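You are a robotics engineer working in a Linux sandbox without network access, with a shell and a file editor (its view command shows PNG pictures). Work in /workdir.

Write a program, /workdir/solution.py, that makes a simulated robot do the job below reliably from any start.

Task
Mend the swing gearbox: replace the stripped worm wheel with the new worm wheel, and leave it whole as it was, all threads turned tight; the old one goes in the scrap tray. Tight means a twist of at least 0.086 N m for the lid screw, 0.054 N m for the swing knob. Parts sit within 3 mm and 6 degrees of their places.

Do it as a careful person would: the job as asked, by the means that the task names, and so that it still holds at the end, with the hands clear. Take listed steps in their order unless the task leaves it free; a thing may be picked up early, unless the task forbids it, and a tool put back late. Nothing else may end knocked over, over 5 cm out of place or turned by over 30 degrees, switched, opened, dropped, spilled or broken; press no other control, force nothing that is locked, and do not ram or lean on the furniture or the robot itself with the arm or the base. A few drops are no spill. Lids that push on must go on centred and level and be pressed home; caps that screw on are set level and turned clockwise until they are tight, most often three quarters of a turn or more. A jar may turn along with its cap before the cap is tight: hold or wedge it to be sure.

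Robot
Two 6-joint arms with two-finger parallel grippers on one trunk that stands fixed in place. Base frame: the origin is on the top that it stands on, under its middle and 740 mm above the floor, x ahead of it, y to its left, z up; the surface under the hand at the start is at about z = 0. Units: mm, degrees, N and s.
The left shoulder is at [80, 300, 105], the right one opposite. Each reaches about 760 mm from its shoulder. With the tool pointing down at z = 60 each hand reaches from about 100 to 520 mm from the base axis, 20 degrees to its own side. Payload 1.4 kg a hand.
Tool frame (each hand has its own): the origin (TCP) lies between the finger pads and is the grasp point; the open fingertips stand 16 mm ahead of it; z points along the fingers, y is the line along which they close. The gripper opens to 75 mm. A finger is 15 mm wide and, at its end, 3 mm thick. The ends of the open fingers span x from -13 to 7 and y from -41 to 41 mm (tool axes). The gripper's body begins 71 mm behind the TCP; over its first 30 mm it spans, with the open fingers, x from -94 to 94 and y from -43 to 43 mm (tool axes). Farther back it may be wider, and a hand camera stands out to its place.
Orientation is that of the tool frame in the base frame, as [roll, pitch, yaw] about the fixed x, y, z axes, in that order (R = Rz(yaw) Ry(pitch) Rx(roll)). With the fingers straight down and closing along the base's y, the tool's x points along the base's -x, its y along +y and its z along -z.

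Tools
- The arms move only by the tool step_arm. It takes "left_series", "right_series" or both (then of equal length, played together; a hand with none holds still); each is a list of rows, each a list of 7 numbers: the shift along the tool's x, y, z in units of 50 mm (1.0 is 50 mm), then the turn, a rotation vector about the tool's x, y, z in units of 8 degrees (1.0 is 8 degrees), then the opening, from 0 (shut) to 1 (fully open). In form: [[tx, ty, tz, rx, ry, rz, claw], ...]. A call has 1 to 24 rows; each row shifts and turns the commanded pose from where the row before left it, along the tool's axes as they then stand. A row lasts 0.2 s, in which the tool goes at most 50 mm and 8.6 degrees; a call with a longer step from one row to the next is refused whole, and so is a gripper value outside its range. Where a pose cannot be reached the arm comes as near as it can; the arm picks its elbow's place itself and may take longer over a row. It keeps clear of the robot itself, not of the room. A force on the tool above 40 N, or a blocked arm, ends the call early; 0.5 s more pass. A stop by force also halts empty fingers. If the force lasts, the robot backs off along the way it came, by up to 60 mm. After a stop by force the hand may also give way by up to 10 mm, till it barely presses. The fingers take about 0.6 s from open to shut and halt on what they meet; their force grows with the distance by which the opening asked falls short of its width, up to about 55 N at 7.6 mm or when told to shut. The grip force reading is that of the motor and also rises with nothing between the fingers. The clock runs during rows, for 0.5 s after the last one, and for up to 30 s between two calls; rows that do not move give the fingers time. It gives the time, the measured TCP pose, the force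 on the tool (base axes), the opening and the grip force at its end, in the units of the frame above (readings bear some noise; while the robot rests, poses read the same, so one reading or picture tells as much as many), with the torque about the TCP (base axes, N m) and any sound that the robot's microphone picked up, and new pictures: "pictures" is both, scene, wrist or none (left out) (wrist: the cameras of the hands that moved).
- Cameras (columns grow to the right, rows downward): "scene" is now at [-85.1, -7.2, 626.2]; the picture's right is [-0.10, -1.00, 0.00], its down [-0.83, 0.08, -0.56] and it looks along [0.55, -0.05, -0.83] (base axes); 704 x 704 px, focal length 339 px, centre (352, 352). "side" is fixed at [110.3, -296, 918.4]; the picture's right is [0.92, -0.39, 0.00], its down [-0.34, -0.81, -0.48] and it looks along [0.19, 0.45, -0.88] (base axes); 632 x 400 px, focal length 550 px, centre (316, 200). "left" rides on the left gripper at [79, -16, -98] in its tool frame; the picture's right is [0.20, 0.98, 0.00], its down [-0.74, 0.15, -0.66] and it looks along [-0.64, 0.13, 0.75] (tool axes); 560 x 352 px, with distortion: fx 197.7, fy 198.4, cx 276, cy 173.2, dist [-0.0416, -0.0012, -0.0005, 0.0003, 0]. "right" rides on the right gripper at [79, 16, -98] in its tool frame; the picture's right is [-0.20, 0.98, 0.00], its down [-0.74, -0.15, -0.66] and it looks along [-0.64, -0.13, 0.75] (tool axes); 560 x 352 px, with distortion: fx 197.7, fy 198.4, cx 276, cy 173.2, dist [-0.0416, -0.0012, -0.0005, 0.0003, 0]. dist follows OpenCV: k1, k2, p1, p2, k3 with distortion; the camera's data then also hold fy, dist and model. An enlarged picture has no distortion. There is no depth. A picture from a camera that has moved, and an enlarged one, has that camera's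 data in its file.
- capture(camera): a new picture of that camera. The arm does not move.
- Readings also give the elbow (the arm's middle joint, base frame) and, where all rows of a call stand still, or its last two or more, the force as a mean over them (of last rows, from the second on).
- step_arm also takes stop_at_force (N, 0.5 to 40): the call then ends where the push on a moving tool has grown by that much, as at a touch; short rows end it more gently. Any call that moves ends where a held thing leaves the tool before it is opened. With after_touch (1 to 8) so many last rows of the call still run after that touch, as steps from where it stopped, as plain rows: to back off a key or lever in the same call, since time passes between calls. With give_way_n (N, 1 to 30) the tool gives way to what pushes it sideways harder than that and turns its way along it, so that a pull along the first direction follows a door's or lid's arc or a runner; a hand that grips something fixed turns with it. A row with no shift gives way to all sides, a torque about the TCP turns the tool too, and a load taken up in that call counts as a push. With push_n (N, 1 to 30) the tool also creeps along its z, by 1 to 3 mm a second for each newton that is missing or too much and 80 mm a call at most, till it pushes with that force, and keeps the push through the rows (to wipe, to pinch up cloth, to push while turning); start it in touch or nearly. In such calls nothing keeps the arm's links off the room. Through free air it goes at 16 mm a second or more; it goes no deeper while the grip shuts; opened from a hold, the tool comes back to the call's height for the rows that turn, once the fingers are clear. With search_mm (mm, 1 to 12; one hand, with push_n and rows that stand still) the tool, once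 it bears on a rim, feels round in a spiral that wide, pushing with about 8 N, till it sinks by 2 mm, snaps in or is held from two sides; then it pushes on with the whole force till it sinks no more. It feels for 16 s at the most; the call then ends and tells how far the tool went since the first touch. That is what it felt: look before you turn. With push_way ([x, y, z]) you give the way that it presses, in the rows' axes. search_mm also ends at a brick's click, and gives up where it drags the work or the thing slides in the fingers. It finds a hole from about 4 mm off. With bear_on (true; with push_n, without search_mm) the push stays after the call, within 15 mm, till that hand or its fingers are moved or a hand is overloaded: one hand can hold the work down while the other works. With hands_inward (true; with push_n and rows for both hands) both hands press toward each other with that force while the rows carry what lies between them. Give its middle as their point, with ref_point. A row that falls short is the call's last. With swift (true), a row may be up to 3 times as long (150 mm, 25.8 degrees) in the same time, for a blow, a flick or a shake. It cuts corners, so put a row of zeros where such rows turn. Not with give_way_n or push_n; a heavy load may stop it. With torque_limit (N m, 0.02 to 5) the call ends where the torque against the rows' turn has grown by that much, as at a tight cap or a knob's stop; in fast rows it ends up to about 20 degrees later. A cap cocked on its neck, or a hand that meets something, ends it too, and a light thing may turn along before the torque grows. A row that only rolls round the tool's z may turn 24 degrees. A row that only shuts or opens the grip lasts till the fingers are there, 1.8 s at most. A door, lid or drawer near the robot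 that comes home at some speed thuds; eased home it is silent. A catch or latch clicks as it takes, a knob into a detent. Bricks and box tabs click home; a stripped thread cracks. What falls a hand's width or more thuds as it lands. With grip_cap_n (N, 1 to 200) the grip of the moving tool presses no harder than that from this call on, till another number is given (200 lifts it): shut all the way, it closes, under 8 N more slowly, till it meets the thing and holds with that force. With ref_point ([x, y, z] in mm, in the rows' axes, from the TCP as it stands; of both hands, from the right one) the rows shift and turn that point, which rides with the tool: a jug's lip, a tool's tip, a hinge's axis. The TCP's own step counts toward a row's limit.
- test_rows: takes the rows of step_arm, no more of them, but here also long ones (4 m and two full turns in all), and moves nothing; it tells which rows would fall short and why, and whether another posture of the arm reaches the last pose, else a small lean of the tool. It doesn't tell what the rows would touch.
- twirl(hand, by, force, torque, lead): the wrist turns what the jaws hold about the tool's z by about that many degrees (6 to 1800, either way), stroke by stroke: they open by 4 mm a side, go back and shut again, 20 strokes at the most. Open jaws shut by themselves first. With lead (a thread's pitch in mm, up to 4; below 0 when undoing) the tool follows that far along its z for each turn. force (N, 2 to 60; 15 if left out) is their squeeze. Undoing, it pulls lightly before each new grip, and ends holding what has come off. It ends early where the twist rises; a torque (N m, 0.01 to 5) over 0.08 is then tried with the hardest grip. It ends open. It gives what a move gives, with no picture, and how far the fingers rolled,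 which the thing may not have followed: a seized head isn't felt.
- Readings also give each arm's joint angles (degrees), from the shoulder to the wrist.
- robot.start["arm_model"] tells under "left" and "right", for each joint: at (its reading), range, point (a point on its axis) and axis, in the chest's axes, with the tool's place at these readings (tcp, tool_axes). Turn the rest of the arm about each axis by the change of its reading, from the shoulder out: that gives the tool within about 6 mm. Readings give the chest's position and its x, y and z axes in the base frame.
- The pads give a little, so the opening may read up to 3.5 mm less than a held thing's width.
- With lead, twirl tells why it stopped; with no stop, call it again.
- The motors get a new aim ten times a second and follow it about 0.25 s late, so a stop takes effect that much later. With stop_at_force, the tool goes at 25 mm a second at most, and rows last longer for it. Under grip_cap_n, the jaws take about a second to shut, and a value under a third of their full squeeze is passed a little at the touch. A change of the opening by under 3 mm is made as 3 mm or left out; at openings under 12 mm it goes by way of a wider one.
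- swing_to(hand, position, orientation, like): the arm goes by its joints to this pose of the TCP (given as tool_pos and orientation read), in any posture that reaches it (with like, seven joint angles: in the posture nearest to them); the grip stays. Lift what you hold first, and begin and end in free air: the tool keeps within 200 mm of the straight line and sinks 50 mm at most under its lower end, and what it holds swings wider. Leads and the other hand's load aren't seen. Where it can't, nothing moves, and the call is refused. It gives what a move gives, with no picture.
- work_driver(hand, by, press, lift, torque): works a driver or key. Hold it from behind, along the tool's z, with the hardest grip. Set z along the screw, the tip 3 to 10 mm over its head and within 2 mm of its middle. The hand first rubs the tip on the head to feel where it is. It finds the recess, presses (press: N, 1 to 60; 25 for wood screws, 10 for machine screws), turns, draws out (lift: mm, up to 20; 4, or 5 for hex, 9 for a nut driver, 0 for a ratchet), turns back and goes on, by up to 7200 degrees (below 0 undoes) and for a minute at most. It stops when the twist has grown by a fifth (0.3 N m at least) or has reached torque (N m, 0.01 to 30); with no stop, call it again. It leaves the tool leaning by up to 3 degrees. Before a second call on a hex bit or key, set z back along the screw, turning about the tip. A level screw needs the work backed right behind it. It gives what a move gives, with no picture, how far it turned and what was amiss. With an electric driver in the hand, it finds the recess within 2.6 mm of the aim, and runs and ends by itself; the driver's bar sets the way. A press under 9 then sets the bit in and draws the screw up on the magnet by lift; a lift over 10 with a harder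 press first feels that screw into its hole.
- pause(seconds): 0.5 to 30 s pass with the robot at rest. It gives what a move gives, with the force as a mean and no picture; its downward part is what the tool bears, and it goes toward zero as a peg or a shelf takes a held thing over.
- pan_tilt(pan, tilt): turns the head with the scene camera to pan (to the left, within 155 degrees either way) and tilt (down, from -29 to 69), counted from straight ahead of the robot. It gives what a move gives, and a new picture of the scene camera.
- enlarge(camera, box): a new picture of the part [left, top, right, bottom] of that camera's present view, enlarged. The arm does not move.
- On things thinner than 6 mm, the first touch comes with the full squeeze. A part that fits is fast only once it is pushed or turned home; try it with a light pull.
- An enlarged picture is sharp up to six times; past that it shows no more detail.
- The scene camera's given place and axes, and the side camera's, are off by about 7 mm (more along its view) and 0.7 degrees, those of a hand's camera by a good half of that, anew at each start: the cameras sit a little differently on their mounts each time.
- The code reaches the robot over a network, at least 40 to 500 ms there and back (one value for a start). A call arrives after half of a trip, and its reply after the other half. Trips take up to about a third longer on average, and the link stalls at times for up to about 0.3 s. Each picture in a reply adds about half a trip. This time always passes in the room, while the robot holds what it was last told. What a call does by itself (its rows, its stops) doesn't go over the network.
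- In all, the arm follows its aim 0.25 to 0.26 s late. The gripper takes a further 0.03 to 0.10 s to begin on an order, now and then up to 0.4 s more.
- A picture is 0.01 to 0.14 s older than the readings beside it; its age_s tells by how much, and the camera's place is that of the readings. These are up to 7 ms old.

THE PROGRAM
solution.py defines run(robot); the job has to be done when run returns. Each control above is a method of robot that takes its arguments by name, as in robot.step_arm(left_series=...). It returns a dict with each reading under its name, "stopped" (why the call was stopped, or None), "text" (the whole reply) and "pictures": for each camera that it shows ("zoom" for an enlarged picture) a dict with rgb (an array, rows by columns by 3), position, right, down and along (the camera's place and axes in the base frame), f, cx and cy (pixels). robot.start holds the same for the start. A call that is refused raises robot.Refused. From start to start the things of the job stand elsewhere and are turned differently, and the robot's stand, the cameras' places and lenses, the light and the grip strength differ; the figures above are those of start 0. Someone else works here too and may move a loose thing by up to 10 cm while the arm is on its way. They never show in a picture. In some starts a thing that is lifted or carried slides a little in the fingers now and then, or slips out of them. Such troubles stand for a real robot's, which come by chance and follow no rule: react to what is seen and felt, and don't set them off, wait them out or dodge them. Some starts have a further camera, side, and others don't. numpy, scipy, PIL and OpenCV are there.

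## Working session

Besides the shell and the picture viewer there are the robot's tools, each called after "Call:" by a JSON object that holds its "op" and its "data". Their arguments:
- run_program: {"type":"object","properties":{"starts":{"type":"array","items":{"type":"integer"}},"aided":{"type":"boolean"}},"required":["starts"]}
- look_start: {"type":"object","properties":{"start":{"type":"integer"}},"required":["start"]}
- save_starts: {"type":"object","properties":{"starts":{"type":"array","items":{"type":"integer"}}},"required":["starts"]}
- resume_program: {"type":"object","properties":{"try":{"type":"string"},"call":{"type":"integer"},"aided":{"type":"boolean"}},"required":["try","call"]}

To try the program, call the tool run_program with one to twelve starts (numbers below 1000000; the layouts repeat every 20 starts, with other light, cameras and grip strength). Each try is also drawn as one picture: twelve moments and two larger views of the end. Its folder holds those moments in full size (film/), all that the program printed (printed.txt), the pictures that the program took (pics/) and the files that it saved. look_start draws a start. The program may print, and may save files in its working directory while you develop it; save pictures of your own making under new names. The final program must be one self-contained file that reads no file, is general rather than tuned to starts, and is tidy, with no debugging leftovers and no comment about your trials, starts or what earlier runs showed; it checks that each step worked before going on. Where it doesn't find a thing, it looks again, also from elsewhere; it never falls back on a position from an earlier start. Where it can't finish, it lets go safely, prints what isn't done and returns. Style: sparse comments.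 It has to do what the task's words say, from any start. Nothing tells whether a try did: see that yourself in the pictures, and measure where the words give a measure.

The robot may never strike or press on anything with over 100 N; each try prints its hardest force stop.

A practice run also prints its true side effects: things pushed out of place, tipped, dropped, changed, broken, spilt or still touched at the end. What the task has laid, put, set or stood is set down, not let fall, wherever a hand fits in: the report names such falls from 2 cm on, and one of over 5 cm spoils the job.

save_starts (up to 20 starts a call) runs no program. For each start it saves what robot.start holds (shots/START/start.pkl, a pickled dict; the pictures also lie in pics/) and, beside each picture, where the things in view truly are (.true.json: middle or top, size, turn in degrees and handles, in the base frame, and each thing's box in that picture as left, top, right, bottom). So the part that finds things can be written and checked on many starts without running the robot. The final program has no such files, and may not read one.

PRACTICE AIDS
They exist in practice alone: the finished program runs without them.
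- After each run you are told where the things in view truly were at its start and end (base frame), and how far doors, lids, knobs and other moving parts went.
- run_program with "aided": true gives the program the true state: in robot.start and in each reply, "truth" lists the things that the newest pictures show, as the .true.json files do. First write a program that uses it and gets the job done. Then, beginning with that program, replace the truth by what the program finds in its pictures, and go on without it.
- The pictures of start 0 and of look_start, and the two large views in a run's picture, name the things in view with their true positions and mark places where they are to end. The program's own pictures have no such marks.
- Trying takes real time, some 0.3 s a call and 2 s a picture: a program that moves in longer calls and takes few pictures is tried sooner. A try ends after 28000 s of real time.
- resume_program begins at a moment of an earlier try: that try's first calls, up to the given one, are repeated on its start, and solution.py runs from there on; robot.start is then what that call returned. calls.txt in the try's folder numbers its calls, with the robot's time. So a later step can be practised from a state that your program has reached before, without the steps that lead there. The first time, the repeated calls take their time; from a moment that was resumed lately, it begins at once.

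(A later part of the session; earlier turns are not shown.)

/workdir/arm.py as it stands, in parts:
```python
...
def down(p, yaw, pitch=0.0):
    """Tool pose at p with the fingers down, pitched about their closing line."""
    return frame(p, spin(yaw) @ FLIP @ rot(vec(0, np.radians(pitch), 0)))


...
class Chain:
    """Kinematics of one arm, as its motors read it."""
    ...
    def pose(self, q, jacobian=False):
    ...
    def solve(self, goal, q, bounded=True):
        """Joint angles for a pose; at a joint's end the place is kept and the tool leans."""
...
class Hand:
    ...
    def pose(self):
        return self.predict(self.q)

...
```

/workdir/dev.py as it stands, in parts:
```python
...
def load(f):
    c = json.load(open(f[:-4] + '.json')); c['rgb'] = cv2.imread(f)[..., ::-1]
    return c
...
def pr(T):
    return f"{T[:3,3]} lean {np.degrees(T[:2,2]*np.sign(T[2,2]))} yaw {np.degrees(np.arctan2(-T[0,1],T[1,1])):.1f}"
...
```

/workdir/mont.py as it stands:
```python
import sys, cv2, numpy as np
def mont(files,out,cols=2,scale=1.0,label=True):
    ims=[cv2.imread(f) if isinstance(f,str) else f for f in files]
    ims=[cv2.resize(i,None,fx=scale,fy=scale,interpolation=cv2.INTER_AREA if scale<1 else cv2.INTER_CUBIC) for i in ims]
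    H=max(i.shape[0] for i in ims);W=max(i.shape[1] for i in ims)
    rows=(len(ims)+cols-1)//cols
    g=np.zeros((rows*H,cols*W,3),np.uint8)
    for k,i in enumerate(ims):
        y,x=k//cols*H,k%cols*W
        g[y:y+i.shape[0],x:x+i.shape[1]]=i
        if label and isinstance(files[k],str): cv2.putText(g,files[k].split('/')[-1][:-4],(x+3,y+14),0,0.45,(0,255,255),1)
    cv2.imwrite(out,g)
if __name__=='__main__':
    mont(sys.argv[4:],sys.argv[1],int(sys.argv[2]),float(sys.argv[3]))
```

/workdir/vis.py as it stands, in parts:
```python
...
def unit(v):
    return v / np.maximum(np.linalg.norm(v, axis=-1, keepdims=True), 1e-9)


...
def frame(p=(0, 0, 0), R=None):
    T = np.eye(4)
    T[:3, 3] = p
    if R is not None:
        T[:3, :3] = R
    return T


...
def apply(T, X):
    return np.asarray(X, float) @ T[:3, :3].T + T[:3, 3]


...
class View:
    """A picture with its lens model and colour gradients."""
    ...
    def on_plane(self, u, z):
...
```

```bash
cd /workdir && for s in 3 6 8 10 14; do echo "-- $s"; grep "leant" runs/042_start$s/log.txt | cut -c1-40,60-200 | head -4; done; ls shots/10/pics shots/8/pics shots/3/pics shots/6/pics | tr '\n' ' '; python3 - <<'E'
import pickle
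for s in range(20):
    d=pickle.load(open(f'/workdir/shots/{s}/start.pkl','rb'))
    print(s,d['left_tool_pos'],d['right_tool_pos'],d['right_orientation'],list(d['pictures']),d['head pan, tilt'])
E
```

```text
-- 3
285    >> step_arm  the right forearm lep to 8 N
286    >> step_arm  the right forearm lep to 4 N
287    >> step_arm  the right forearm lep to 4 N
288    >> pause  the right forearm leanto 4 N
-- 6
296    >> step_arm  the right forearm lep to 14 N
297    >> step_arm  the right forearm lep to 4 N
321    >> step_arm  the right forearm lep to 4 N
322    >> step_arm  the right forearm lep to 4 N
-- 8
281    >> step_arm stopped in row 6 (rigas blocked; the commanded pose is now the measured one the right forearm leant on something, up to 14 N stops so far: 1
282    >> step_arm  the right forearm lep to 6 N stops so far: 1
283    >> step_arm  the right forearm lep to 4 N stops so far: 1
284    >> step_arm  the right forearm lep to 5 N stops so far: 1
-- 10
343    >> step_arm  the right forearm lep to 7 N
528    >> step_arm stopped in row 8 (rigas blocked; the commanded pose is now the measured one the right forearm leant on something, up to 13 N stops so far: 1
529    >> step_arm  the right forearm lep to 5 N stops so far: 1
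-- 14
shots/10/pics: 000_left.json 000_left.png 000_left.true.json 000_right.json 000_right.png 000_right.true.json 000_scene.json 000_scene.png 000_scene.true.json 000_side.json 000_side.png 000_side.true.json  shots/3/pics: 000_left.json 000_left.png 000_left.true.json 000_right.json 000_right.png 000_right.true.json 000_scene.json 000_scene.png 000_scene.true.json 000_side.json 000_side.png 000_side.true.json  shots/6/pics: 000_left.json 000_left.png 000_left.true.json 000_right.json 000_right.png 000_right.true.json 000_scene.json 000_scene.png 000_scene.true.json 000_side.json 000_side.png 000_side.true.json  shots/8/pics: 000_left.json 000_left.png 000_left.true.json 000_right.json 000_right.png 000_right.true.json 000_scene.json 000_scene.png 000_scene.true.json 000_side.json 000_side.png 000_side.true.json 0 [397.4, 294.5, 143.7] [311.5, -294.5, 132.7] [179.4, 1.2, 179.7] ['scene', 'right', 'left', 'side'] [-5.5, 56.3]
1 [398.5, 294.7, 115.4] [397.7, -294.1, 122.9] [179.5, -1.1, 179.8] ['scene', 'right', 'left', 'side'] [-2.0, 53.5]
2 [398.0, 294.2, 117.3] [398.7, -294.8, 122.7] [179.3, -0.9, 179.8] ['scene', 'right', 'left', 'side'] [7.1, 58.3]
3 [397.4, 294.4, 104.3] [387.9, -219.7, 122.9] [179.7, -1.2, -179.5] ['scene', 'right', 'left', 'side'] [3.4, 58.4]
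4 [395.3, 294.3, 118.8] [397.8, -294.4, 121.6] [179.3, -1.3, 179.7] ['scene', 'right', 'left', 'side'] [-19.8, 47.8]
5 [397.1, 293.9, 122.2] [307.1, -294.4, 129.2] [179.3, 0.3, 179.9] ['scene', 'right', 'left', 'side'] [6.8, 59.6]
6 [398.1, 294.6, 114.7] [388.0, -220.0, 122.1] [179.7, -1.3, -179.5] ['scene', 'right', 'left', 'side'] [5.3, 68.3]
7 [398.1, 294.2, 124.8] [388.1, -219.1, 127.9] [179.5, -1.1, -179.5] ['scene', 'right', 'left', 'side'] [-0.5, 59.4]
8 [396.9, 293.7, 114.9] [388.4, -220.1, 122.8] [179.5, -1.2, -179.6] ['scene', 'right', 'left', 'side'] [5.1, 59.4]
9 [396.3, 293.5, 114.8] [397.8, -294.2, 121.9] [179.3, -1.3, 179.9] ['scene', 'right', 'left', 'side'] [-21.7, 68.7]
10 [397.8, 294.3, 115.2] [388.3, -219.3, 122.8] [179.6, -1.2, -179.6] ['scene', 'right', 'left', 'side'] [6.8, 59.2]
11 [397.7, 294.3, 115.2] [388.0, -220.5, 122.1] [179.7, -1.3, -179.6] ['scene', 'right', 'left', 'side'] [18.5, 68.5]
12 [397.3, 294.4, 114.1] [388.1, -219.5, 121.9] [179.6, -1.3, -179.8] ['scene', 'right', 'left', 'side'] [5.3, 57.1]
13 [397.3, 294.3, 110.4] [397.8, -293.8, 121.9] [179.3, -1.2, 179.8] ['scene', 'right', 'left', 'side'] [12.2, 56.2]
14 [397.8, 295.0, 115.8] [387.6, -219.7, 123.2] [179.6, -1.2, -179.6] ['scene', 'right', 'left', 'side'] [2.4, 58.8]
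15 [395.8, 294.3, 120.5] [397.6, -294.0, 122.7] [179.4, -1.1, 179.8] ['scene', 'right', 'left', 'side'] [8.3, 48.7]
16 [397.8, 294.3, 117.0] [388.5, -219.6, 121.8] [179.5, -1.1, -179.7] ['scene', 'right', 'left', 'side'] [1.4, 57.2]
17 [398.0, 294.2, 115.0] [388.4, -219.9, 122.4] [179.5, -1.1, -179.7] ['scene', 'right', 'left', 'side'] [-12.6, 55.6]
18 [397.6, 294.2, 118.4] [308.0, -295.2, 130.4] [179.4, -0.7, 179.8] ['scene', 'right', 'left', 'side'] [25.5, 51.3]
19 [397.4, 294.3, 104.3] [398.4, -294.1, 122.6] [179.5, -1.0, 179.8] ['scene', 'right', 'left', 'side'] [2.8, 59.2]
```

```bash
cd /workdir && python3 mont.py /tmp/m.png 3 0.62 runs/042_start10/film/11_930s.png runs/042_start8/film/11*.png runs/042_start6/film/11*.png runs/042_start14/film/11*.png runs/042_start2/film/11*.png runs/042_start3/film/11*.png
```

```text
(no output)
```

View /tmp/m.png

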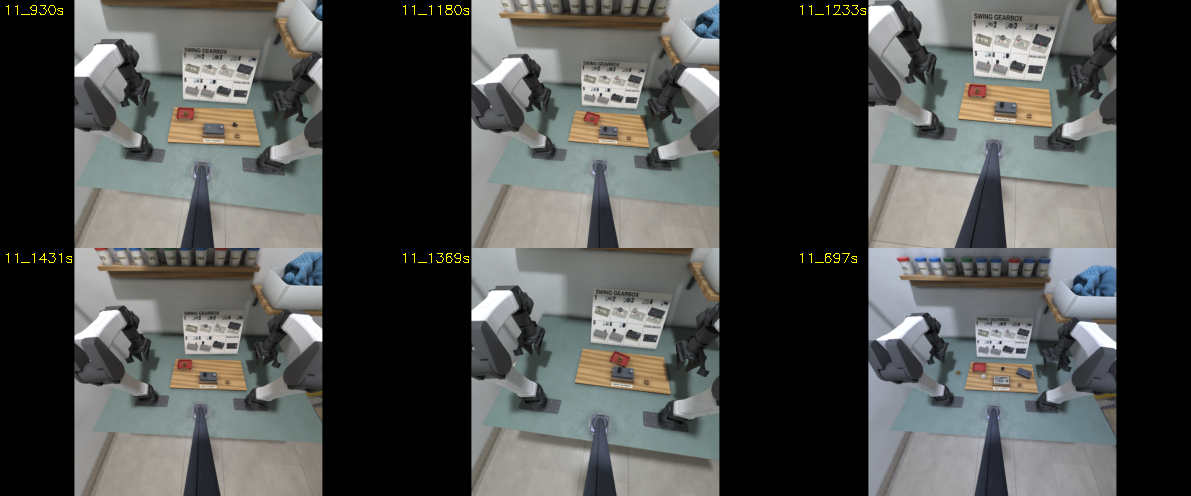

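```bash
cd /workdir && python3 mont.py /tmp/m.png 2 1.0 shots/14/pics/000_scene.png shots/14/pics/000_side.png shots/4/pics/000_scene.png shots/4/pics/000_side.png
```

```text
(no output)
```

View /tmp/m.png

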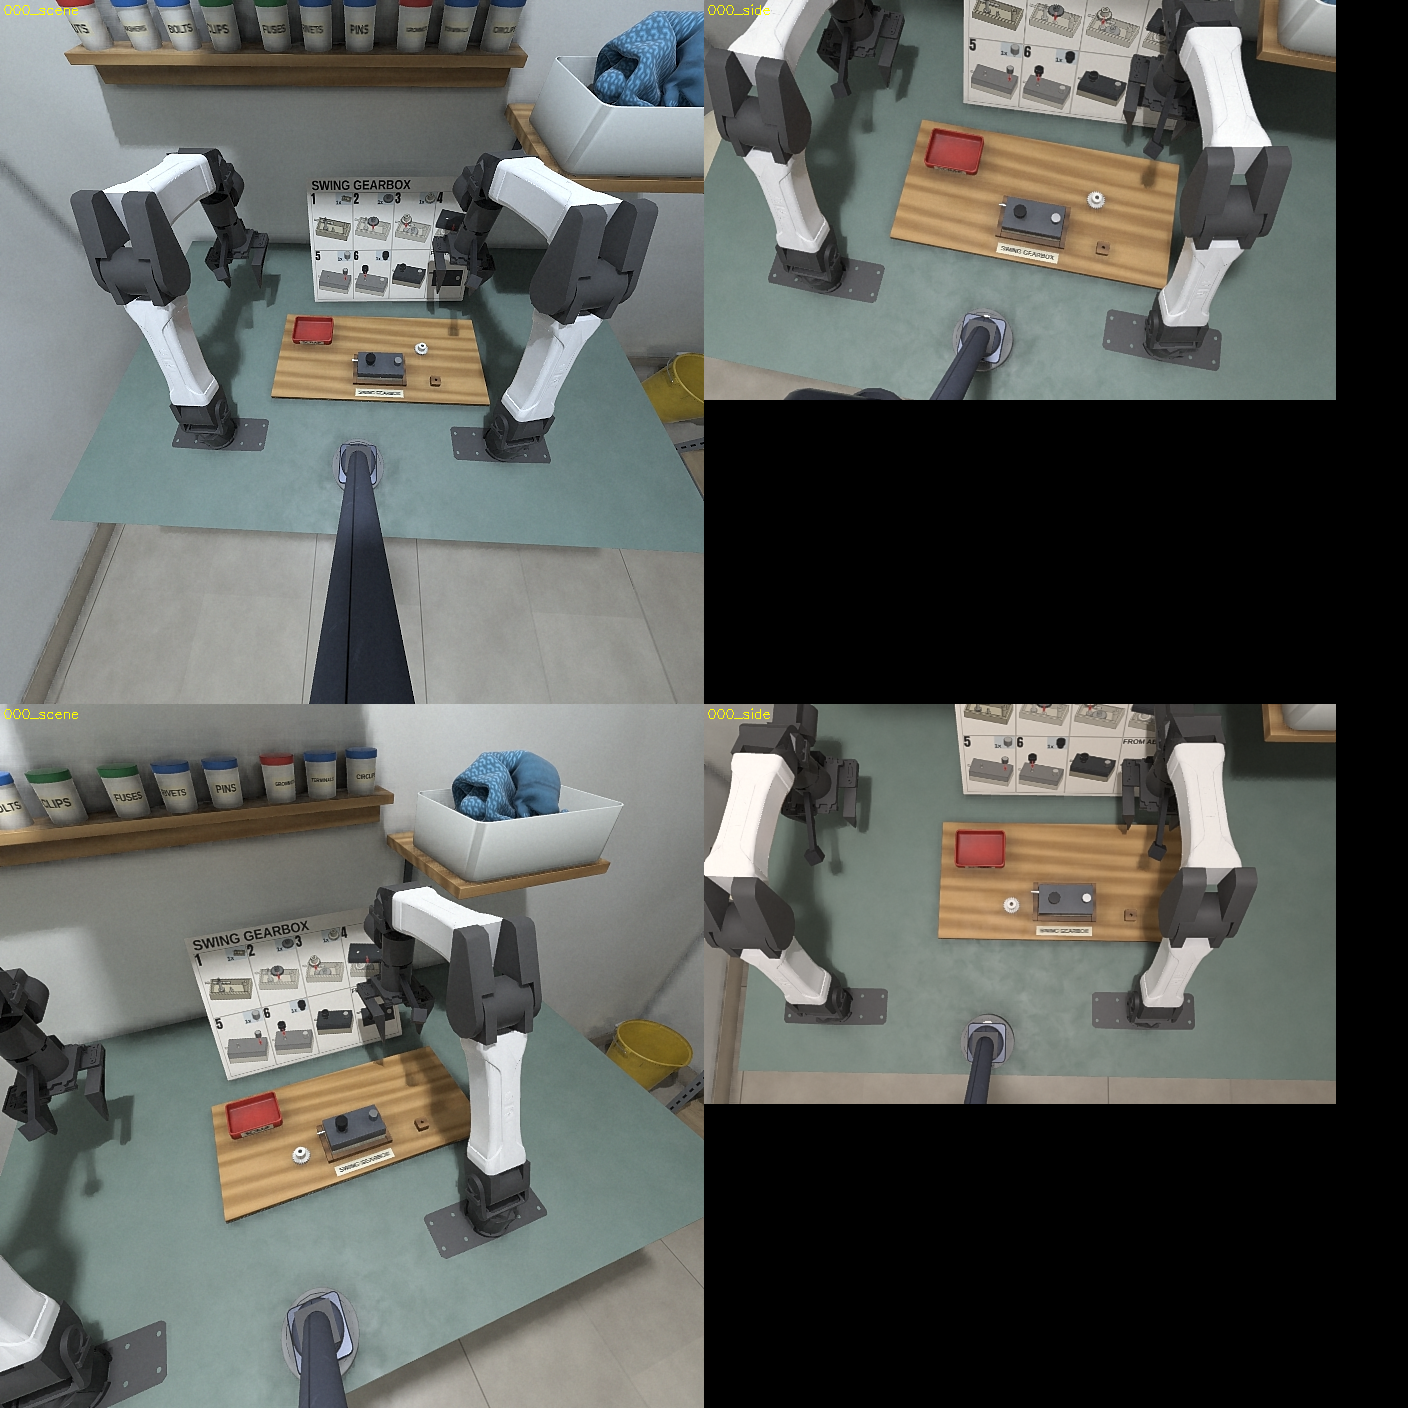

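```bash
cd /workdir && python3 - <<'E'
from dev import *
def ray(s,cam,u):
    v=View(load(f'shots/{s}/pics/000_{cam}.png')); p=v.on_plane(u,0); o=v.pose[:3,3]; return o,unit(p-o)
def tri(rs):
    A=sum(np.eye(3)-np.outer(d,d) for o,d in rs); b=sum((np.eye(3)-np.outer(d,d))@o for o,d in rs); X=np.linalg.solve(A,b)
    return X,[np.linalg.norm(np.cross(X-o,d)) for o,d in rs]
X,r=tri([ray(4,'scene',(468,193)),ray(4,'side',(562,38))]); print(X,X-(270,-145,0),r)
o,d=ray(14,'side',(556,62)); p=o+d*(X[2]-o[2])/d[2]; print(p,p-(220,-45,0))
for s,u,G in ((4,(389,134),(270,-145,0)),(14,(508,106),(220,-45,0)),(4,(609,165),(270,-145,0))):
    o,d=ray(s,'scene',u); p=o+d*(X[2]+20-o[2])/d[2]; print(p,p-G)
E
```

```text
[ 425.32 -402.62  367.35] [ 155.32 -257.62  367.35] [np.float64(11.271002308722567), np.float64(11.271002308722567)]
[ 374.42 -295.12  367.35] [ 154.42 -250.12  367.35]
[ 671.71 -378.66  387.35] [ 401.71 -233.66  387.35]
[ 672.6  -294.13  387.35] [ 452.6  -249.13  387.35]
[ 395.9  -674.91  387.35] [ 125.9  -529.91  387.35]
```

```bash
cd /workdir && grep -n "^52[6-9]\|^34[1-4]" runs/042_start10/calls.txt | cut -c1-200; python3 - <<'E'
from dev import *
from job import *
import pickle
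d=pickle.load(open('shots/10/start.pkl','rb'))
ch=Chain(d,'right')
def pts(q):
    T=np.eye(4); out=[]
    for R,a,p in zip(rot(ch.axes*(q-ch.at)[:,None]),ch.axes,ch.points):
        out.append(apply(T,p)); T=T@frame(p-R@p,R)
    return np.array(out)
for p in [(260,-340,150),(388,-220,122),(398,-294,122),(311,-294,132)]:
    q=ch.solve(down(p,0),ch.at); print(p,np.degrees(q)); print(pts(q).round())
r,c=pickle.load(open('runs/042_start10/ck_0528_trouble.pkl','rb')); h=c.hand; print(pr(h.read),pr(h.pose),np.degrees(h.q)); print(pts(h.q).round()); print(h.reply['text'][-600:])
E
```

```text
341:341 626.4 s step_arm
342:342 628.9 s step_arm
343:343 632.2 s step_arm
344:344 633.1 s swing_to
526:526 922.8 s enlarge
527:527 924.3 s step_arm
528:528 927.0 s step_arm
529:529 927.9 s step_arm
(260, -340, 150) [ -9.32  -5.14 103.82  81.33  90.    -9.32]
[[  60. -300.   64.]
 [  79. -303.  105.]
 [  56. -299.  368.]
 [ 304. -340.  390.]
 [ 343. -346.  316.]
 [ 304. -340.  281.]]
(388, -220, 122) [12.12 24.4  75.53 80.07 90.   12.12]
[[  60. -300.   64.]
 [  79. -296.  105.]
 [ 186. -273.  346.]
 [ 432. -220.  362.]
 [ 471. -212.  288.]
 [ 432. -220.  253.]]
(398, -294, 122) [ 0.89 24.79 74.97 80.24 90.    0.89]
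[[  60. -300.   64.]
 [  80. -300.  105.]
 [ 190. -298.  345.]
 [ 442. -294.  362.]
 [ 481. -293.  288.]
 [ 442. -294.  253.]]
(311, -294, 132) [ 1.15  5.03 97.76 77.22 90.    1.15]
[[  60. -300.   64.]
 [  80. -299.  105.]
 [ 103. -299.  368.]
 [ 355. -294.  372.]
 [ 394. -293.  298.]
 [ 355. -294.  263.]]
[ 261.7 -352.   146. ] lean [ 1.53 -0.38] yaw 4.5 [  28.55 -303.47  146.35] lean [2.46 0.2 ] yaw -0.4 [-11.07  -3.17 103.18  81.65  89.99 -15.7 ]
[[  60. -300.   64.]
 [  79. -304.  105.]
 [  65. -301.  369.]
 [ 312. -349.  385.]
 [ 349. -356.  310.]
 [ 309. -349.  276.]]
ntation: [179.5, -1.5, -175.5]
right_contact_force: [-0.1, -0.7, 0.0]
right_ft_torque: [-0.02, 0.08, 0.02]
right_width: 39.3
right_finger_force: 0.2
right_joint angles: [-11.2, -3.3, 0.0, 103.3, 81.6, 89.9, -15.7]
right_elbow: [65.0, -301.0, 369.1]
right joints allow a turn about the tool's z of: [140.0, -110.0]
the right forearm leant on something, up to 13 N
chest position: [-0.3, 0.1, 105.0]
chest axes: [[1.0, 0.0, 0.0], [0.0, 1.0, 0.0], [0.0, 0.0, 1.0]]
head pan, tilt: [6.8, 59.2]
stops so far: 1
stopped in row 8 (right hand): the arm was blocked; the commanded pose is now the measured one
```

```bash
cd /workdir && for s in 0 1 9; do grep -v ">>" runs/042_start$s/log.txt | head -6 | cut -c1-170; done; python3 mont.py /tmp/m.png 3 0.6 runs/042_start0/fit/*tray.jpg runs/042_start1/fit/*tray.jpg runs/042_start9/fit/*tray.jpg runs/042_start10/fit/0003*.jpg runs/042_start3/fit/*tray.jpg; grep -v ">>" runs/042_start3/log.txt | sed -n '/== old_out/,$p' | cut -c1-170 | grep -v "  fix\|  take" | head -30
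```

```text
1 board 0.89
3 spot scrap tray [94.8  63.28 11.99] lean [-0.07  0.07] yaw 142.7 0.43 | err [ 8.2 -0.3  0. ] y143 t0
3 FAILED the scrap tray isn't in sight
1 board 0.92
3 spot scrap tray [93.86 64.41 12.  ] lean [-0.06 -0.09] yaw 148.6 0.52 | err [ 9.2 -3.4 -0. ] y-31 t0
4 spot scrap tray [164.68  25.81  11.98] lean [ 0.05 -0.03] yaw 58.6 0.21 | err [-61.7  35.2   0. ] y-31 t0
4 FAILED the scrap tray isn't in sight
1 board 0.89
3 spot scrap tray [ 99.57 146.84  12.  ] lean [0. 0.] yaw 70.1 0.50 | err [ 1.4 -0.8 -0. ] y70 t0
3 FAILED the scrap tray isn't in sight
283 == old_out t 613.50
283 [ckpt 0283_old_out call 283]
292 calib [(array([ 3.95, -1.05, -1.37]), 0.55), (array([ 3.52, -1.81, -0.59]), 0.49)]
292 ready left False [-20.46 147.18 139.09] lean [0.15 0.07] yaw -54.7 None
299 calib [(array([ 7.22, -0.31, -6.86]), 0.9), (array([ 7.08, -0.11, -6.67]), 0.94)]
300 ready left True [-40.63 130.59 159.07] lean [ 1.8  -4.41] yaw -71.7 0.82
305   boxpose 0.89 [-0.05 -0.07 -0.05] lean [-0.   -0.05] yaw 0.2 
313   clasp stripped worm wheel 16.90 21.60 [-2.52 24.31 53.23] lean [-0.18 -0.09] yaw -64.4
319   rests 6.83 0.90 0.60 | housing [0. 0. 0.] t0
325   rests 50.33 0.87 0.39 | housing [ 0. -1.  0.] t0
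330   find scrap tray [106.11 196.57  11.97] lean [ 0.16 -0.05] yaw 90.1 0.42 | err [ -1.1 -26.6   0. ] y-90 t0
330 TROUBLE old_out the scrap tray isn't where it was
330 == trouble t 683.50
330 [ckpt 0330_trouble call 330]
334 spot scrap tray [103.41 193.22  11.97] lean [ 0.19 -0.01] yaw 90.1 0.58 | err [  1.6 -23.2   0. ] y-90 t0
335 TROUBLE old_out the left arm was stopped (stopped in row 5 (left hand): the held thing left the tool; the commanded pose is now the measured one)
335 == trouble t 692.30
335 [ckpt 0335_trouble call 335]
338 spot stripped worm wheel [ 40.25 322.22  12.01] lean [ 0.07 -0.1 ] yaw -0.0 0.35 | err [17.7  5.8 -9.4] y-139 t117
339 spot stripped worm wheel [  53.69 -228.88   11.99] lean [0.02 0.05] yaw 0.0 0.24 | err [  4.3 556.9  -9.4] y-139 t117
340 spot stripped worm wheel [ 63.92 225.32  12.01] lean [-0.01 -0.01] yaw 0.0 0.22 | err [ -5.9 102.7  -9.4] y-139 t117
341 spot stripped worm wheel [ -74.2  -235.37   12.01] lean [-0.02  0.02] yaw -0.0 0.23 | err [132.2 563.4  -9.4] y-139 t117
341 TROUBLE old_out the stripped worm wheel isn't in sight
341 == trouble t 694.00
341 [ckpt 0341_trouble call 341]
341 FAILED gave up
```

View /tmp/m.png

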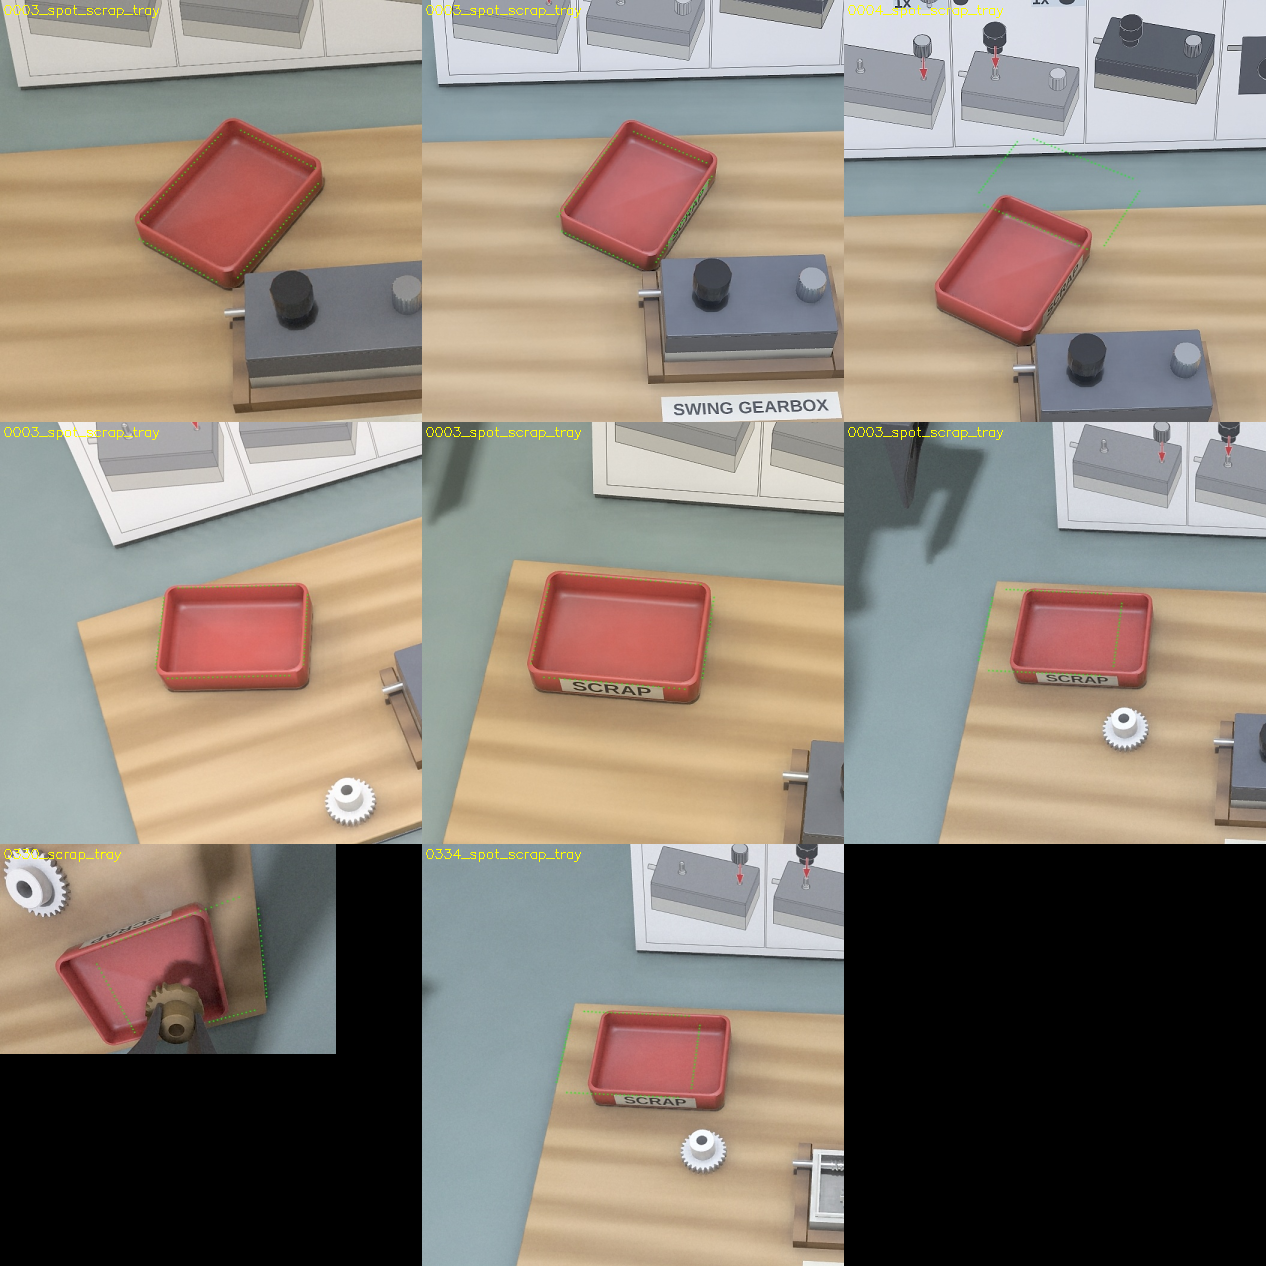

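```bash
cd /workdir && grep -v ">>" runs/042_start13/log.txt | sed -n '/== new_in/,$p' | cut -c1-165 | grep -v "  take\|ckpt" | head -48; echo; grep -v ">>" runs/042_start14/log.txt | grep -B6 -A3 "TROUBLE" | cut -c1-165; grep "rests" runs/042_start*/log.txt | cut -d/ -f2- | sed 's/log.txt//' | awk '{printf "%s %s %s %s; ", $1,$3,$4,$5} END{print ""}'
```

```text
345 == new_in t 598.00
351   fix 0.91 [-2.81 -0.   -1.79] [-43.47 223.99  69.54] lean [0.08 0.09] yaw 9.8
352   find new worm wheel [-40.79 226.34  12.15] lean [-0.03 -0.22] yaw -0.0 0.78 | err [-0.2 -0.3  0.4] y-104 t0
355   fix 0.85 [ 0.38 -0.11  0.46] [-43.6  222.33  36.07] lean [0.99 1.02] yaw 9.7
356   find new worm wheel [-40.56 227.45  12.71] lean [0.07 0.28] yaw -0.0 0.45 | err [-0.5 -0.5  0.9] y-104 t5
356 TROUBLE new_in the new worm wheel isn't where it was
356 == trouble t 613.90
360 spot new worm wheel [-41.23 226.58  12.08] lean [ 0.18 -0.09] yaw -0.0 0.78 | err [0.2 0.4 0.5] y-104 t0
364   fix 0.89 [-0.54 -0.85 -0.73] [-36.59 230.6   74.07] lean [-0.89 -1.66] yaw 9.7
365   find new worm wheel [-41.34 226.65  12.5 ] lean [ 0.07 -0.14] yaw -0.0 0.75 | err [0.3 0.4 0.1] y-104 t0
368   fix 0.84 [0.63 0.78 0.42] [-40.88 227.38  30.18] lean [0.02 0.63] yaw 9.3
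369   find new worm wheel [-41.43 226.31  12.67] lean [ 0.44 -0.22] yaw -0.0 0.79 | err [ 0.4 -0.3 -0.1] y-104 t0
373   fix 0.86 [-0.06 -0.63  0.1 ] [-40.59 226.87  37.93] lean [-0.51 -0.22] yaw 9.5
377   fix 0.82 [-0.39 -0.19  0.09] [-41.35 226.98  42.66] lean [-0.15 -0.33] yaw 9.1
381   fix 0.86 [-0.07  0.47  0.03] [-42.29 226.56  38.43] lean [0.33 0.13] yaw 9.4
382   clasp new worm wheel 16.90 21.20 [-43.15 225.48  38.94] lean [0.44 0.44] yaw 9.3
387   fix 0.90 [-0.22 -0.09  0.35] [ -4.07  23.49 112.05] lean [0.01 0.13] yaw 47.3
388   boxpose 0.90 [ 0.19 -0.49 -0.14] lean [-0.11  0.12] yaw -0.1 
389   grasp new worm wheel [0.62 0.57 0.51] [ 0.64  0.01 -0.6 ] [-0.21  0.03 -0.  ] [-1.42 -0.06 25.65] | err [ 0.  -0.4  0.2] y-66 t0
392   fix 0.90 [ 0.96 -0.25  0.52] [ -2.81  23.25 103.92] lean [-0.8  -0.69] yaw 48.0
392   align [-1.01 -0.67 -6.77] [-0.89  0.69 -0.  ]
396   fix 0.90 [-0.37  0.24 -0.19] [ -3.81  22.97 103.85] lean [-0.7  -0.63] yaw 48.0
396   align [-0.01 -0.38 -6.7 ] [-0.83  0.59  0.  ]
400   fix 0.90 [ 0.69 -0.3   0.16] [ -2.11  23.22 106.09] lean [-0.93 -0.63] yaw 47.9
400   align [-1.71 -0.63 -8.94] [-0.82  0.82  0.12]
403   fix 0.91 [-0.47  0.37 -0.13] [ -3.29  23.85 104.42] lean [-0.6  -0.64] yaw 47.8
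403   align [-0.53 -1.26 -7.27] [-0.83  0.49  0.22]
406   fix 0.90 [-0.04 -0.12 -0.12] [ -3.32  24.   103.87] lean [-0.63 -0.72] yaw 47.8
406   align [-0.5  -1.42 -6.72] [-0.91  0.52  0.17]
410   fix 0.91 [-0.32  0.11  0.08] [ -2.87  23.22 105.15] lean [-1.05 -0.75] yaw 47.9
410   align [-0.95 -0.64 -8.  ] [-0.95  0.95  0.13]
413   fix 0.90 [ 0.19 -0.12 -0.07] [ -2.95  23.78 104.18] lean [-0.8  -0.58] yaw 48.0
413   align [-0.87 -1.2  -7.03] [-0.77  0.69  0.03]
415   thread on [-1.53 24.65 65.1 ] lean [-0.63 -0.7 ] yaw 48.0 | err [-0.4  0.5 14.5] y-65 t1
418   fix 0.90 [-0.3   0.45 -0.09] [ -3.94  22.18 113.48] lean [-0.27 -0.03] yaw 48.0
419   boxpose 0.89 [ 0.12 -0.39 -0.14] lean [-0.13  0.09] yaw -0.1 
420   grasp new worm wheel [0.65 0.62 0.45] [0.18 0.54 0.01] [-0.03  0.05 -0.  ] [-1.23  0.48 25.66] | err [ 0.4 -0.4  0.8] y-65 t0
423   fix 0.90 [ 0.52 -0.28  0.21] [ -2.    22.42 105.68] lean [-0.95 -0.63] yaw 47.8
423   align [-1.4   0.03 -8.51] [-0.81  0.78  0.2 ]
426   fix 0.90 [-0.3  -0.14 -0.09] [ -2.06  22.49 104.61] lean [-1.04 -0.75] yaw 47.9
426   align [-1.33 -0.03 -7.45] [-0.92  0.87  0.12]
429   fix 0.90 [0.17 0.08 0.19] [ -1.82  23.07 106.18] lean [-0.88 -0.68] yaw 47.8
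429   align [-1.58 -0.61 -9.02] [-0.86  0.71  0.24]
432   fix 0.90 [-0.01 -0.01 -0.08] [ -2.46  23.39 104.35] lean [-0.87 -0.38] yaw 48.0
432   align [-0.94 -0.93 -7.18] [-0.56  0.7   0.05]
435   fix 0.90 [ 0.19 -0.02 -0.1 ] [ -2.58  23.37 104.55] lean [-1.02 -0.67] yaw 47.9
435   align [-0.81 -0.91 -7.39] [-0.84  0.85  0.15]
438   fix 0.91 [-0.02 -0.03  0.  ] [ -2.49  24.54 104.95] lean [-0.86 -0.81] yaw 48.1

257   take [ 0.86  1.63 -1.61] [-0.38 -0.23 -0.24]
261   fix 0.90 [-0.13  0.09 -0.1 ] [-0.19 -5.2  53.95] lean [ 0.1  -0.31] yaw 90.3
261   take [-0.14  0.54 -0.35] [-0.31 -0.1  -0.06]
262   clasp lid 55.50 28.40 [ 0.17 -5.59 54.15] lean [ 0.   -0.31] yaw 90.2
267   fix 0.93 [-0.78  0.62  0.  ] [ 0.03 -4.4  99.69] lean [0.24 0.02] yaw 90.3
268   rests 45.54 0.49 0.74 | housing [0. 0. 0.] t0
269 TROUBLE lid_off the lid doesn't come off the gearbox
269 == trouble t 554.40
269 [ckpt 0269_trouble call 269]
276   fix 0.93 [ 0.34 -0.16  0.26] [  0.3  -35.2  108.33] lean [ 0.11 -0.19] yaw 23.4
042_start10/:138 7.87 0.69 0.39; 042_start10/:144 19.25 0.71 0.32; 042_start10/:266 44.91 0.88 0.00; 042_start10/:312 8.43 0.92 0.55; 042_start10/:318 49.49 0.85 0.21; 042_start11/:138 6.87 0.75 0.50; 042_start11/:144 21.62 0.72 0.25; 042_start11/:270 45.69 0.83 0.00; 042_start11/:316 10.74 0.88 0.47; 042_start11/:322 53.63 0.93 0.23; 042_start13/:138 8.63 0.64 0.49; 042_start13/:142 19.35 0.58 0.44; 042_start13/:264 44.98 0.74 0.96; 042_start13/:319 9.51 0.89 0.45; 042_start13/:323 50.64 0.84 0.16; 042_start14/:138 9.30 0.58 0.40; 042_start14/:142 19.23 0.62 0.30; 042_start14/:268 45.54 0.49 0.74; 042_start14/:333 44.57 0.69 0.93; 042_start14/:386 10.31 0.91 0.46; 042_start14/:392 51.32 0.85 0.21; 042_start2/:138 7.09 0.75 0.66; 042_start2/:144 20.12 0.67 0.28; 042_start2/:262 45.61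 0.85 0.00; 042_start2/:295 8.68 0.86 0.41; 042_start2/:301 53.30 0.89 0.19; 042_start3/:138 6.59 0.63 0.45; 042_start3/:144 22.58 0.63 0.32; 042_start3/:266 45.38 0.82 0.00; 042_start3/:319 6.83 0.90 0.60; 042_start3/:325 50.33 0.87 0.39; 042_start4/:134 8.78 0.55 0.46; 042_start4/:140 21.18 0.58 0.46; 042_start4/:258 44.51 0.84 0.96; 042_start4/:293 7.80 0.75 0.42; 042_start4/:299 52.22 0.86 0.17; 042_start6/:145 8.22 0.64 0.46; 042_start6/:151 20.34 0.63 0.32; 042_start6/:277 45.60 0.95 0.00; 042_start6/:327 9.11 0.87 0.54; 042_start6/:333 51.88 0.81 0.24; 042_start8/:134 7.92 0.66 0.46; 042_start8/:140 21.02 0.62 0.18; 042_start8/:262 44.77 0.86 0.86; 042_start8/:309 7.86 0.95 0.49; 042_start8/:315 52.48 0.87 0.23; 
```

```bash
cd /workdir && python3 - <<'E'
from dev import *
from job import *
import glob
for s in (13,2,4,11,6):
  for f in sorted(glob.glob(f'runs/042_start{s}/ck_*.pkl')):
    r,c=pickle.load(open(f,'rb'))
    if c.hand: print(f[9:-4],c.hand.side,np.degrees(c.hand.lag),np.degrees(c.hand.chain.solve(c.hand.command,c.hand.q,False)-c.hand.q))
E
grep ">>" runs/042_start13/log.txt | cut -c1-200 | head; grep -c . runs/042_start13/calls.txt; sed -n 346,372p runs/042_start13/calls.txt | tr '\n' ';'
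```

```text
start13/ck_0158_lid_off right [-0.42  1.24  0.56 -0.56 -0.61 -0.67] [-0.18 -1.43 -1.09  0.53 -0.08 -0.09]
start13/ck_0281_old_out right [-0.3   0.82  0.68 -0.31 -0.63 -0.65] [-0.16 -1.17 -1.06  0.67 -0.09 -0.05]
start13/ck_0345_new_in left [-0.55  0.64  0.45 -0.39 -0.67 -0.56] [-0.2  -1.59 -0.87  0.45 -0.01 -0.12]
start13/ck_0356_trouble right [-0.32  0.51  0.54 -0.85 -0.33 -0.37] [-0.33  0.37  0.48 -1.08 -0.19 -0.26]
start13/ck_0567_trouble right [-0.52 -0.09  0.07  0.04 -0.63 -0.59] [-0.21  0.89 -0.93  0.97 -0.19  0.31]
start13/ck_0747_trouble right [-0.52 -0.09  0.07  0.04 -0.63 -0.59] [ 0.74  0.65 -0.82  0.92 -0.06  0.78]
start2/ck_0160_lid_off right [-0.39  0.72  0.8  -0.95 -0.72 -0.47] [ 0.01 -1.16 -0.78  0.62  0.   -0.01]
start2/ck_0279_old_out right [-0.18  1.1   0.17 -0.46 -0.54 -0.33] [-0.06 -0.85 -1.11  0.64 -0.   -0.07]
start2/ck_0322_new_in right [-0.26  1.08  0.53 -0.69 -0.49 -0.39] [-0.15 -1.5  -0.5   0.33  0.   -0.07]
start2/ck_0425_lid_on left [-0.53  0.65  0.8  -0.42 -0.61 -0.73] [ 0.11  1.51 -1.12  0.71  0.07  0.06]
start2/ck_0483_screw_tight right [-0.24  0.79  0.63 -0.64 -0.46 -0.32] [-0.06 -0.12 -0.03 -0.15 -0.07  0.04]
start2/ck_0582_knob_on right [-0.24  0.55  0.77 -0.88 -0.61 -0.54] [ 0.34 -0.74 -1.19  0.89  0.03 -0.21]
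start4/ck_0156_lid_off right [-0.38  1.    0.58 -0.5  -0.5  -0.49] [-0.09 -1.2  -1.09  0.55 -0.01 -0.1 ]
start4/ck_0275_old_out right [-0.34  0.94  0.45 -0.24 -0.78 -0.62] [-0.   -0.8  -1.4   0.88 -0.1  -0.  ]
start4/ck_0320_new_in right [-0.35  0.42  0.78 -0.6  -0.76 -0.58] [-0.08  1.09 -0.48  0.35  0.01 -0.02]
start4/ck_0360_lid_on right [-0.41  0.88  0.69 -0.49 -0.61 -0.68] [-0.18 -1.01 -0.91  0.5   0.    0.01]
start4/ck_0413_screw_tight right [-0.44  1.03  0.16 -0.11 -0.58 -0.65] [-0.07 -0.08 -0.13 -0.07 -0.    0.03]
start4/ck_0516_knob_on right [-0.46  0.63  0.55 -0.48 -0.71 -0.47] [-0.19 -0.63 -1.2   0.75 -0.06 -0.12]
start11/ck_0160_lid_off right [-0.49  1.28  0.24 -0.36 -0.63 -0.6 ] [-0.09 -1.28 -1.14  0.8  -0.01 -0.1 ]
start11/ck_0287_old_out right [-0.25  0.76  0.61 -0.45 -0.49 -0.53] [-0.13 -0.82 -1.24  0.74  0.   -0.05]
start11/ck_0343_new_in left [-0.44  1.11  0.63 -0.54 -0.62 -0.51] [-0.1  -1.18 -1.46  1.01 -0.01 -0.12]
start11/ck_0383_lid_on left [-0.37  0.47  0.69 -0.57 -0.67 -0.52] [-0.03  0.17 -0.2   0.35 -0.   -0.05]
start11/ck_0449_screw_tight right [-0.53  1.05  0.41 -0.38 -0.48 -0.74] [-0.09 -0.23  0.05 -0.21  0.03  0.01]
start11/ck_0552_knob_on right [-0.4   0.82  0.66 -0.63 -0.48 -0.59] [-0.16 -1.25 -0.61  0.25 -0.08 -0.15]
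start6/ck_0167_lid_off right [-0.38  1.17  0.47 -0.51 -0.52 -0.62] [-0.01 -1.12 -1.25  0.75 -0.02 -0.03]
start6/ck_0294_old_out right [-0.28  0.79  0.55 -0.37 -0.28 -0.67] [-0.11 -0.95 -0.97  0.66 -0.07 -0.13]
start6/ck_0354_new_in left [-0.08  0.94  0.89 -0.86 -0.42 -0.39] [-0.36 -1.13 -0.99  0.6   0.01 -0.16]
start6/ck_0394_lid_on left [-0.35  0.56  0.59 -0.72 -0.57 -0.66] [-0.22 -1.15 -1.05  0.83 -0.09 -0.15]
start6/ck_0449_screw_tight right [-0.34  0.57  0.77 -0.51 -0.32 -0.58] [-0.11 -0.01 -0.16 -0.11  0.   -0.01]
start6/ck_0552_knob_on right [-0.44  1.03  0.43 -0.35 -0.41 -0.54] [-0.19 -1.17 -0.6   0.28 -0.1  -0.23]
747
346 599.6 s step_arm;347 602.8 s step_arm;348 607.8 s step_arm;349 608.7 s swing_to;350 610.0 s pause;351 610.1 s capture;352 610.2 s enlarge;353 612.6 s step_arm;354 613.9 s pause;355 614.0 s capture;356 614.2 s enlarge;357 616.1 s step_arm;358 620.5 s step_arm;359 620.6 s enlarge;360 620.8 s enlarge;361 625.9 s step_arm;362 626.7 s swing_to;363 628.1 s pause;364 628.2 s capture;365 628.3 s enlarge;366 630.6 s step_arm;367 632.0 s pause;368 632.0 s capture;369 632.2 s enlarge;370 633.9 s step_arm;371 636.0 s step_arm;372 637.4 s pause;
```

```bash
cd /workdir && python3 mont.py /tmp/m.png 2 1.0 runs/042_start14/fit/0268*.jpg runs/042_start14/fit/0333*.jpg runs/042_start13/fit/0264*.jpg runs/042_start6/fit/0277*.jpg runs/042_start4/fit/0134*.jpg runs/042_start2/fit/0138*.jpg
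```

```text
(no output)
```

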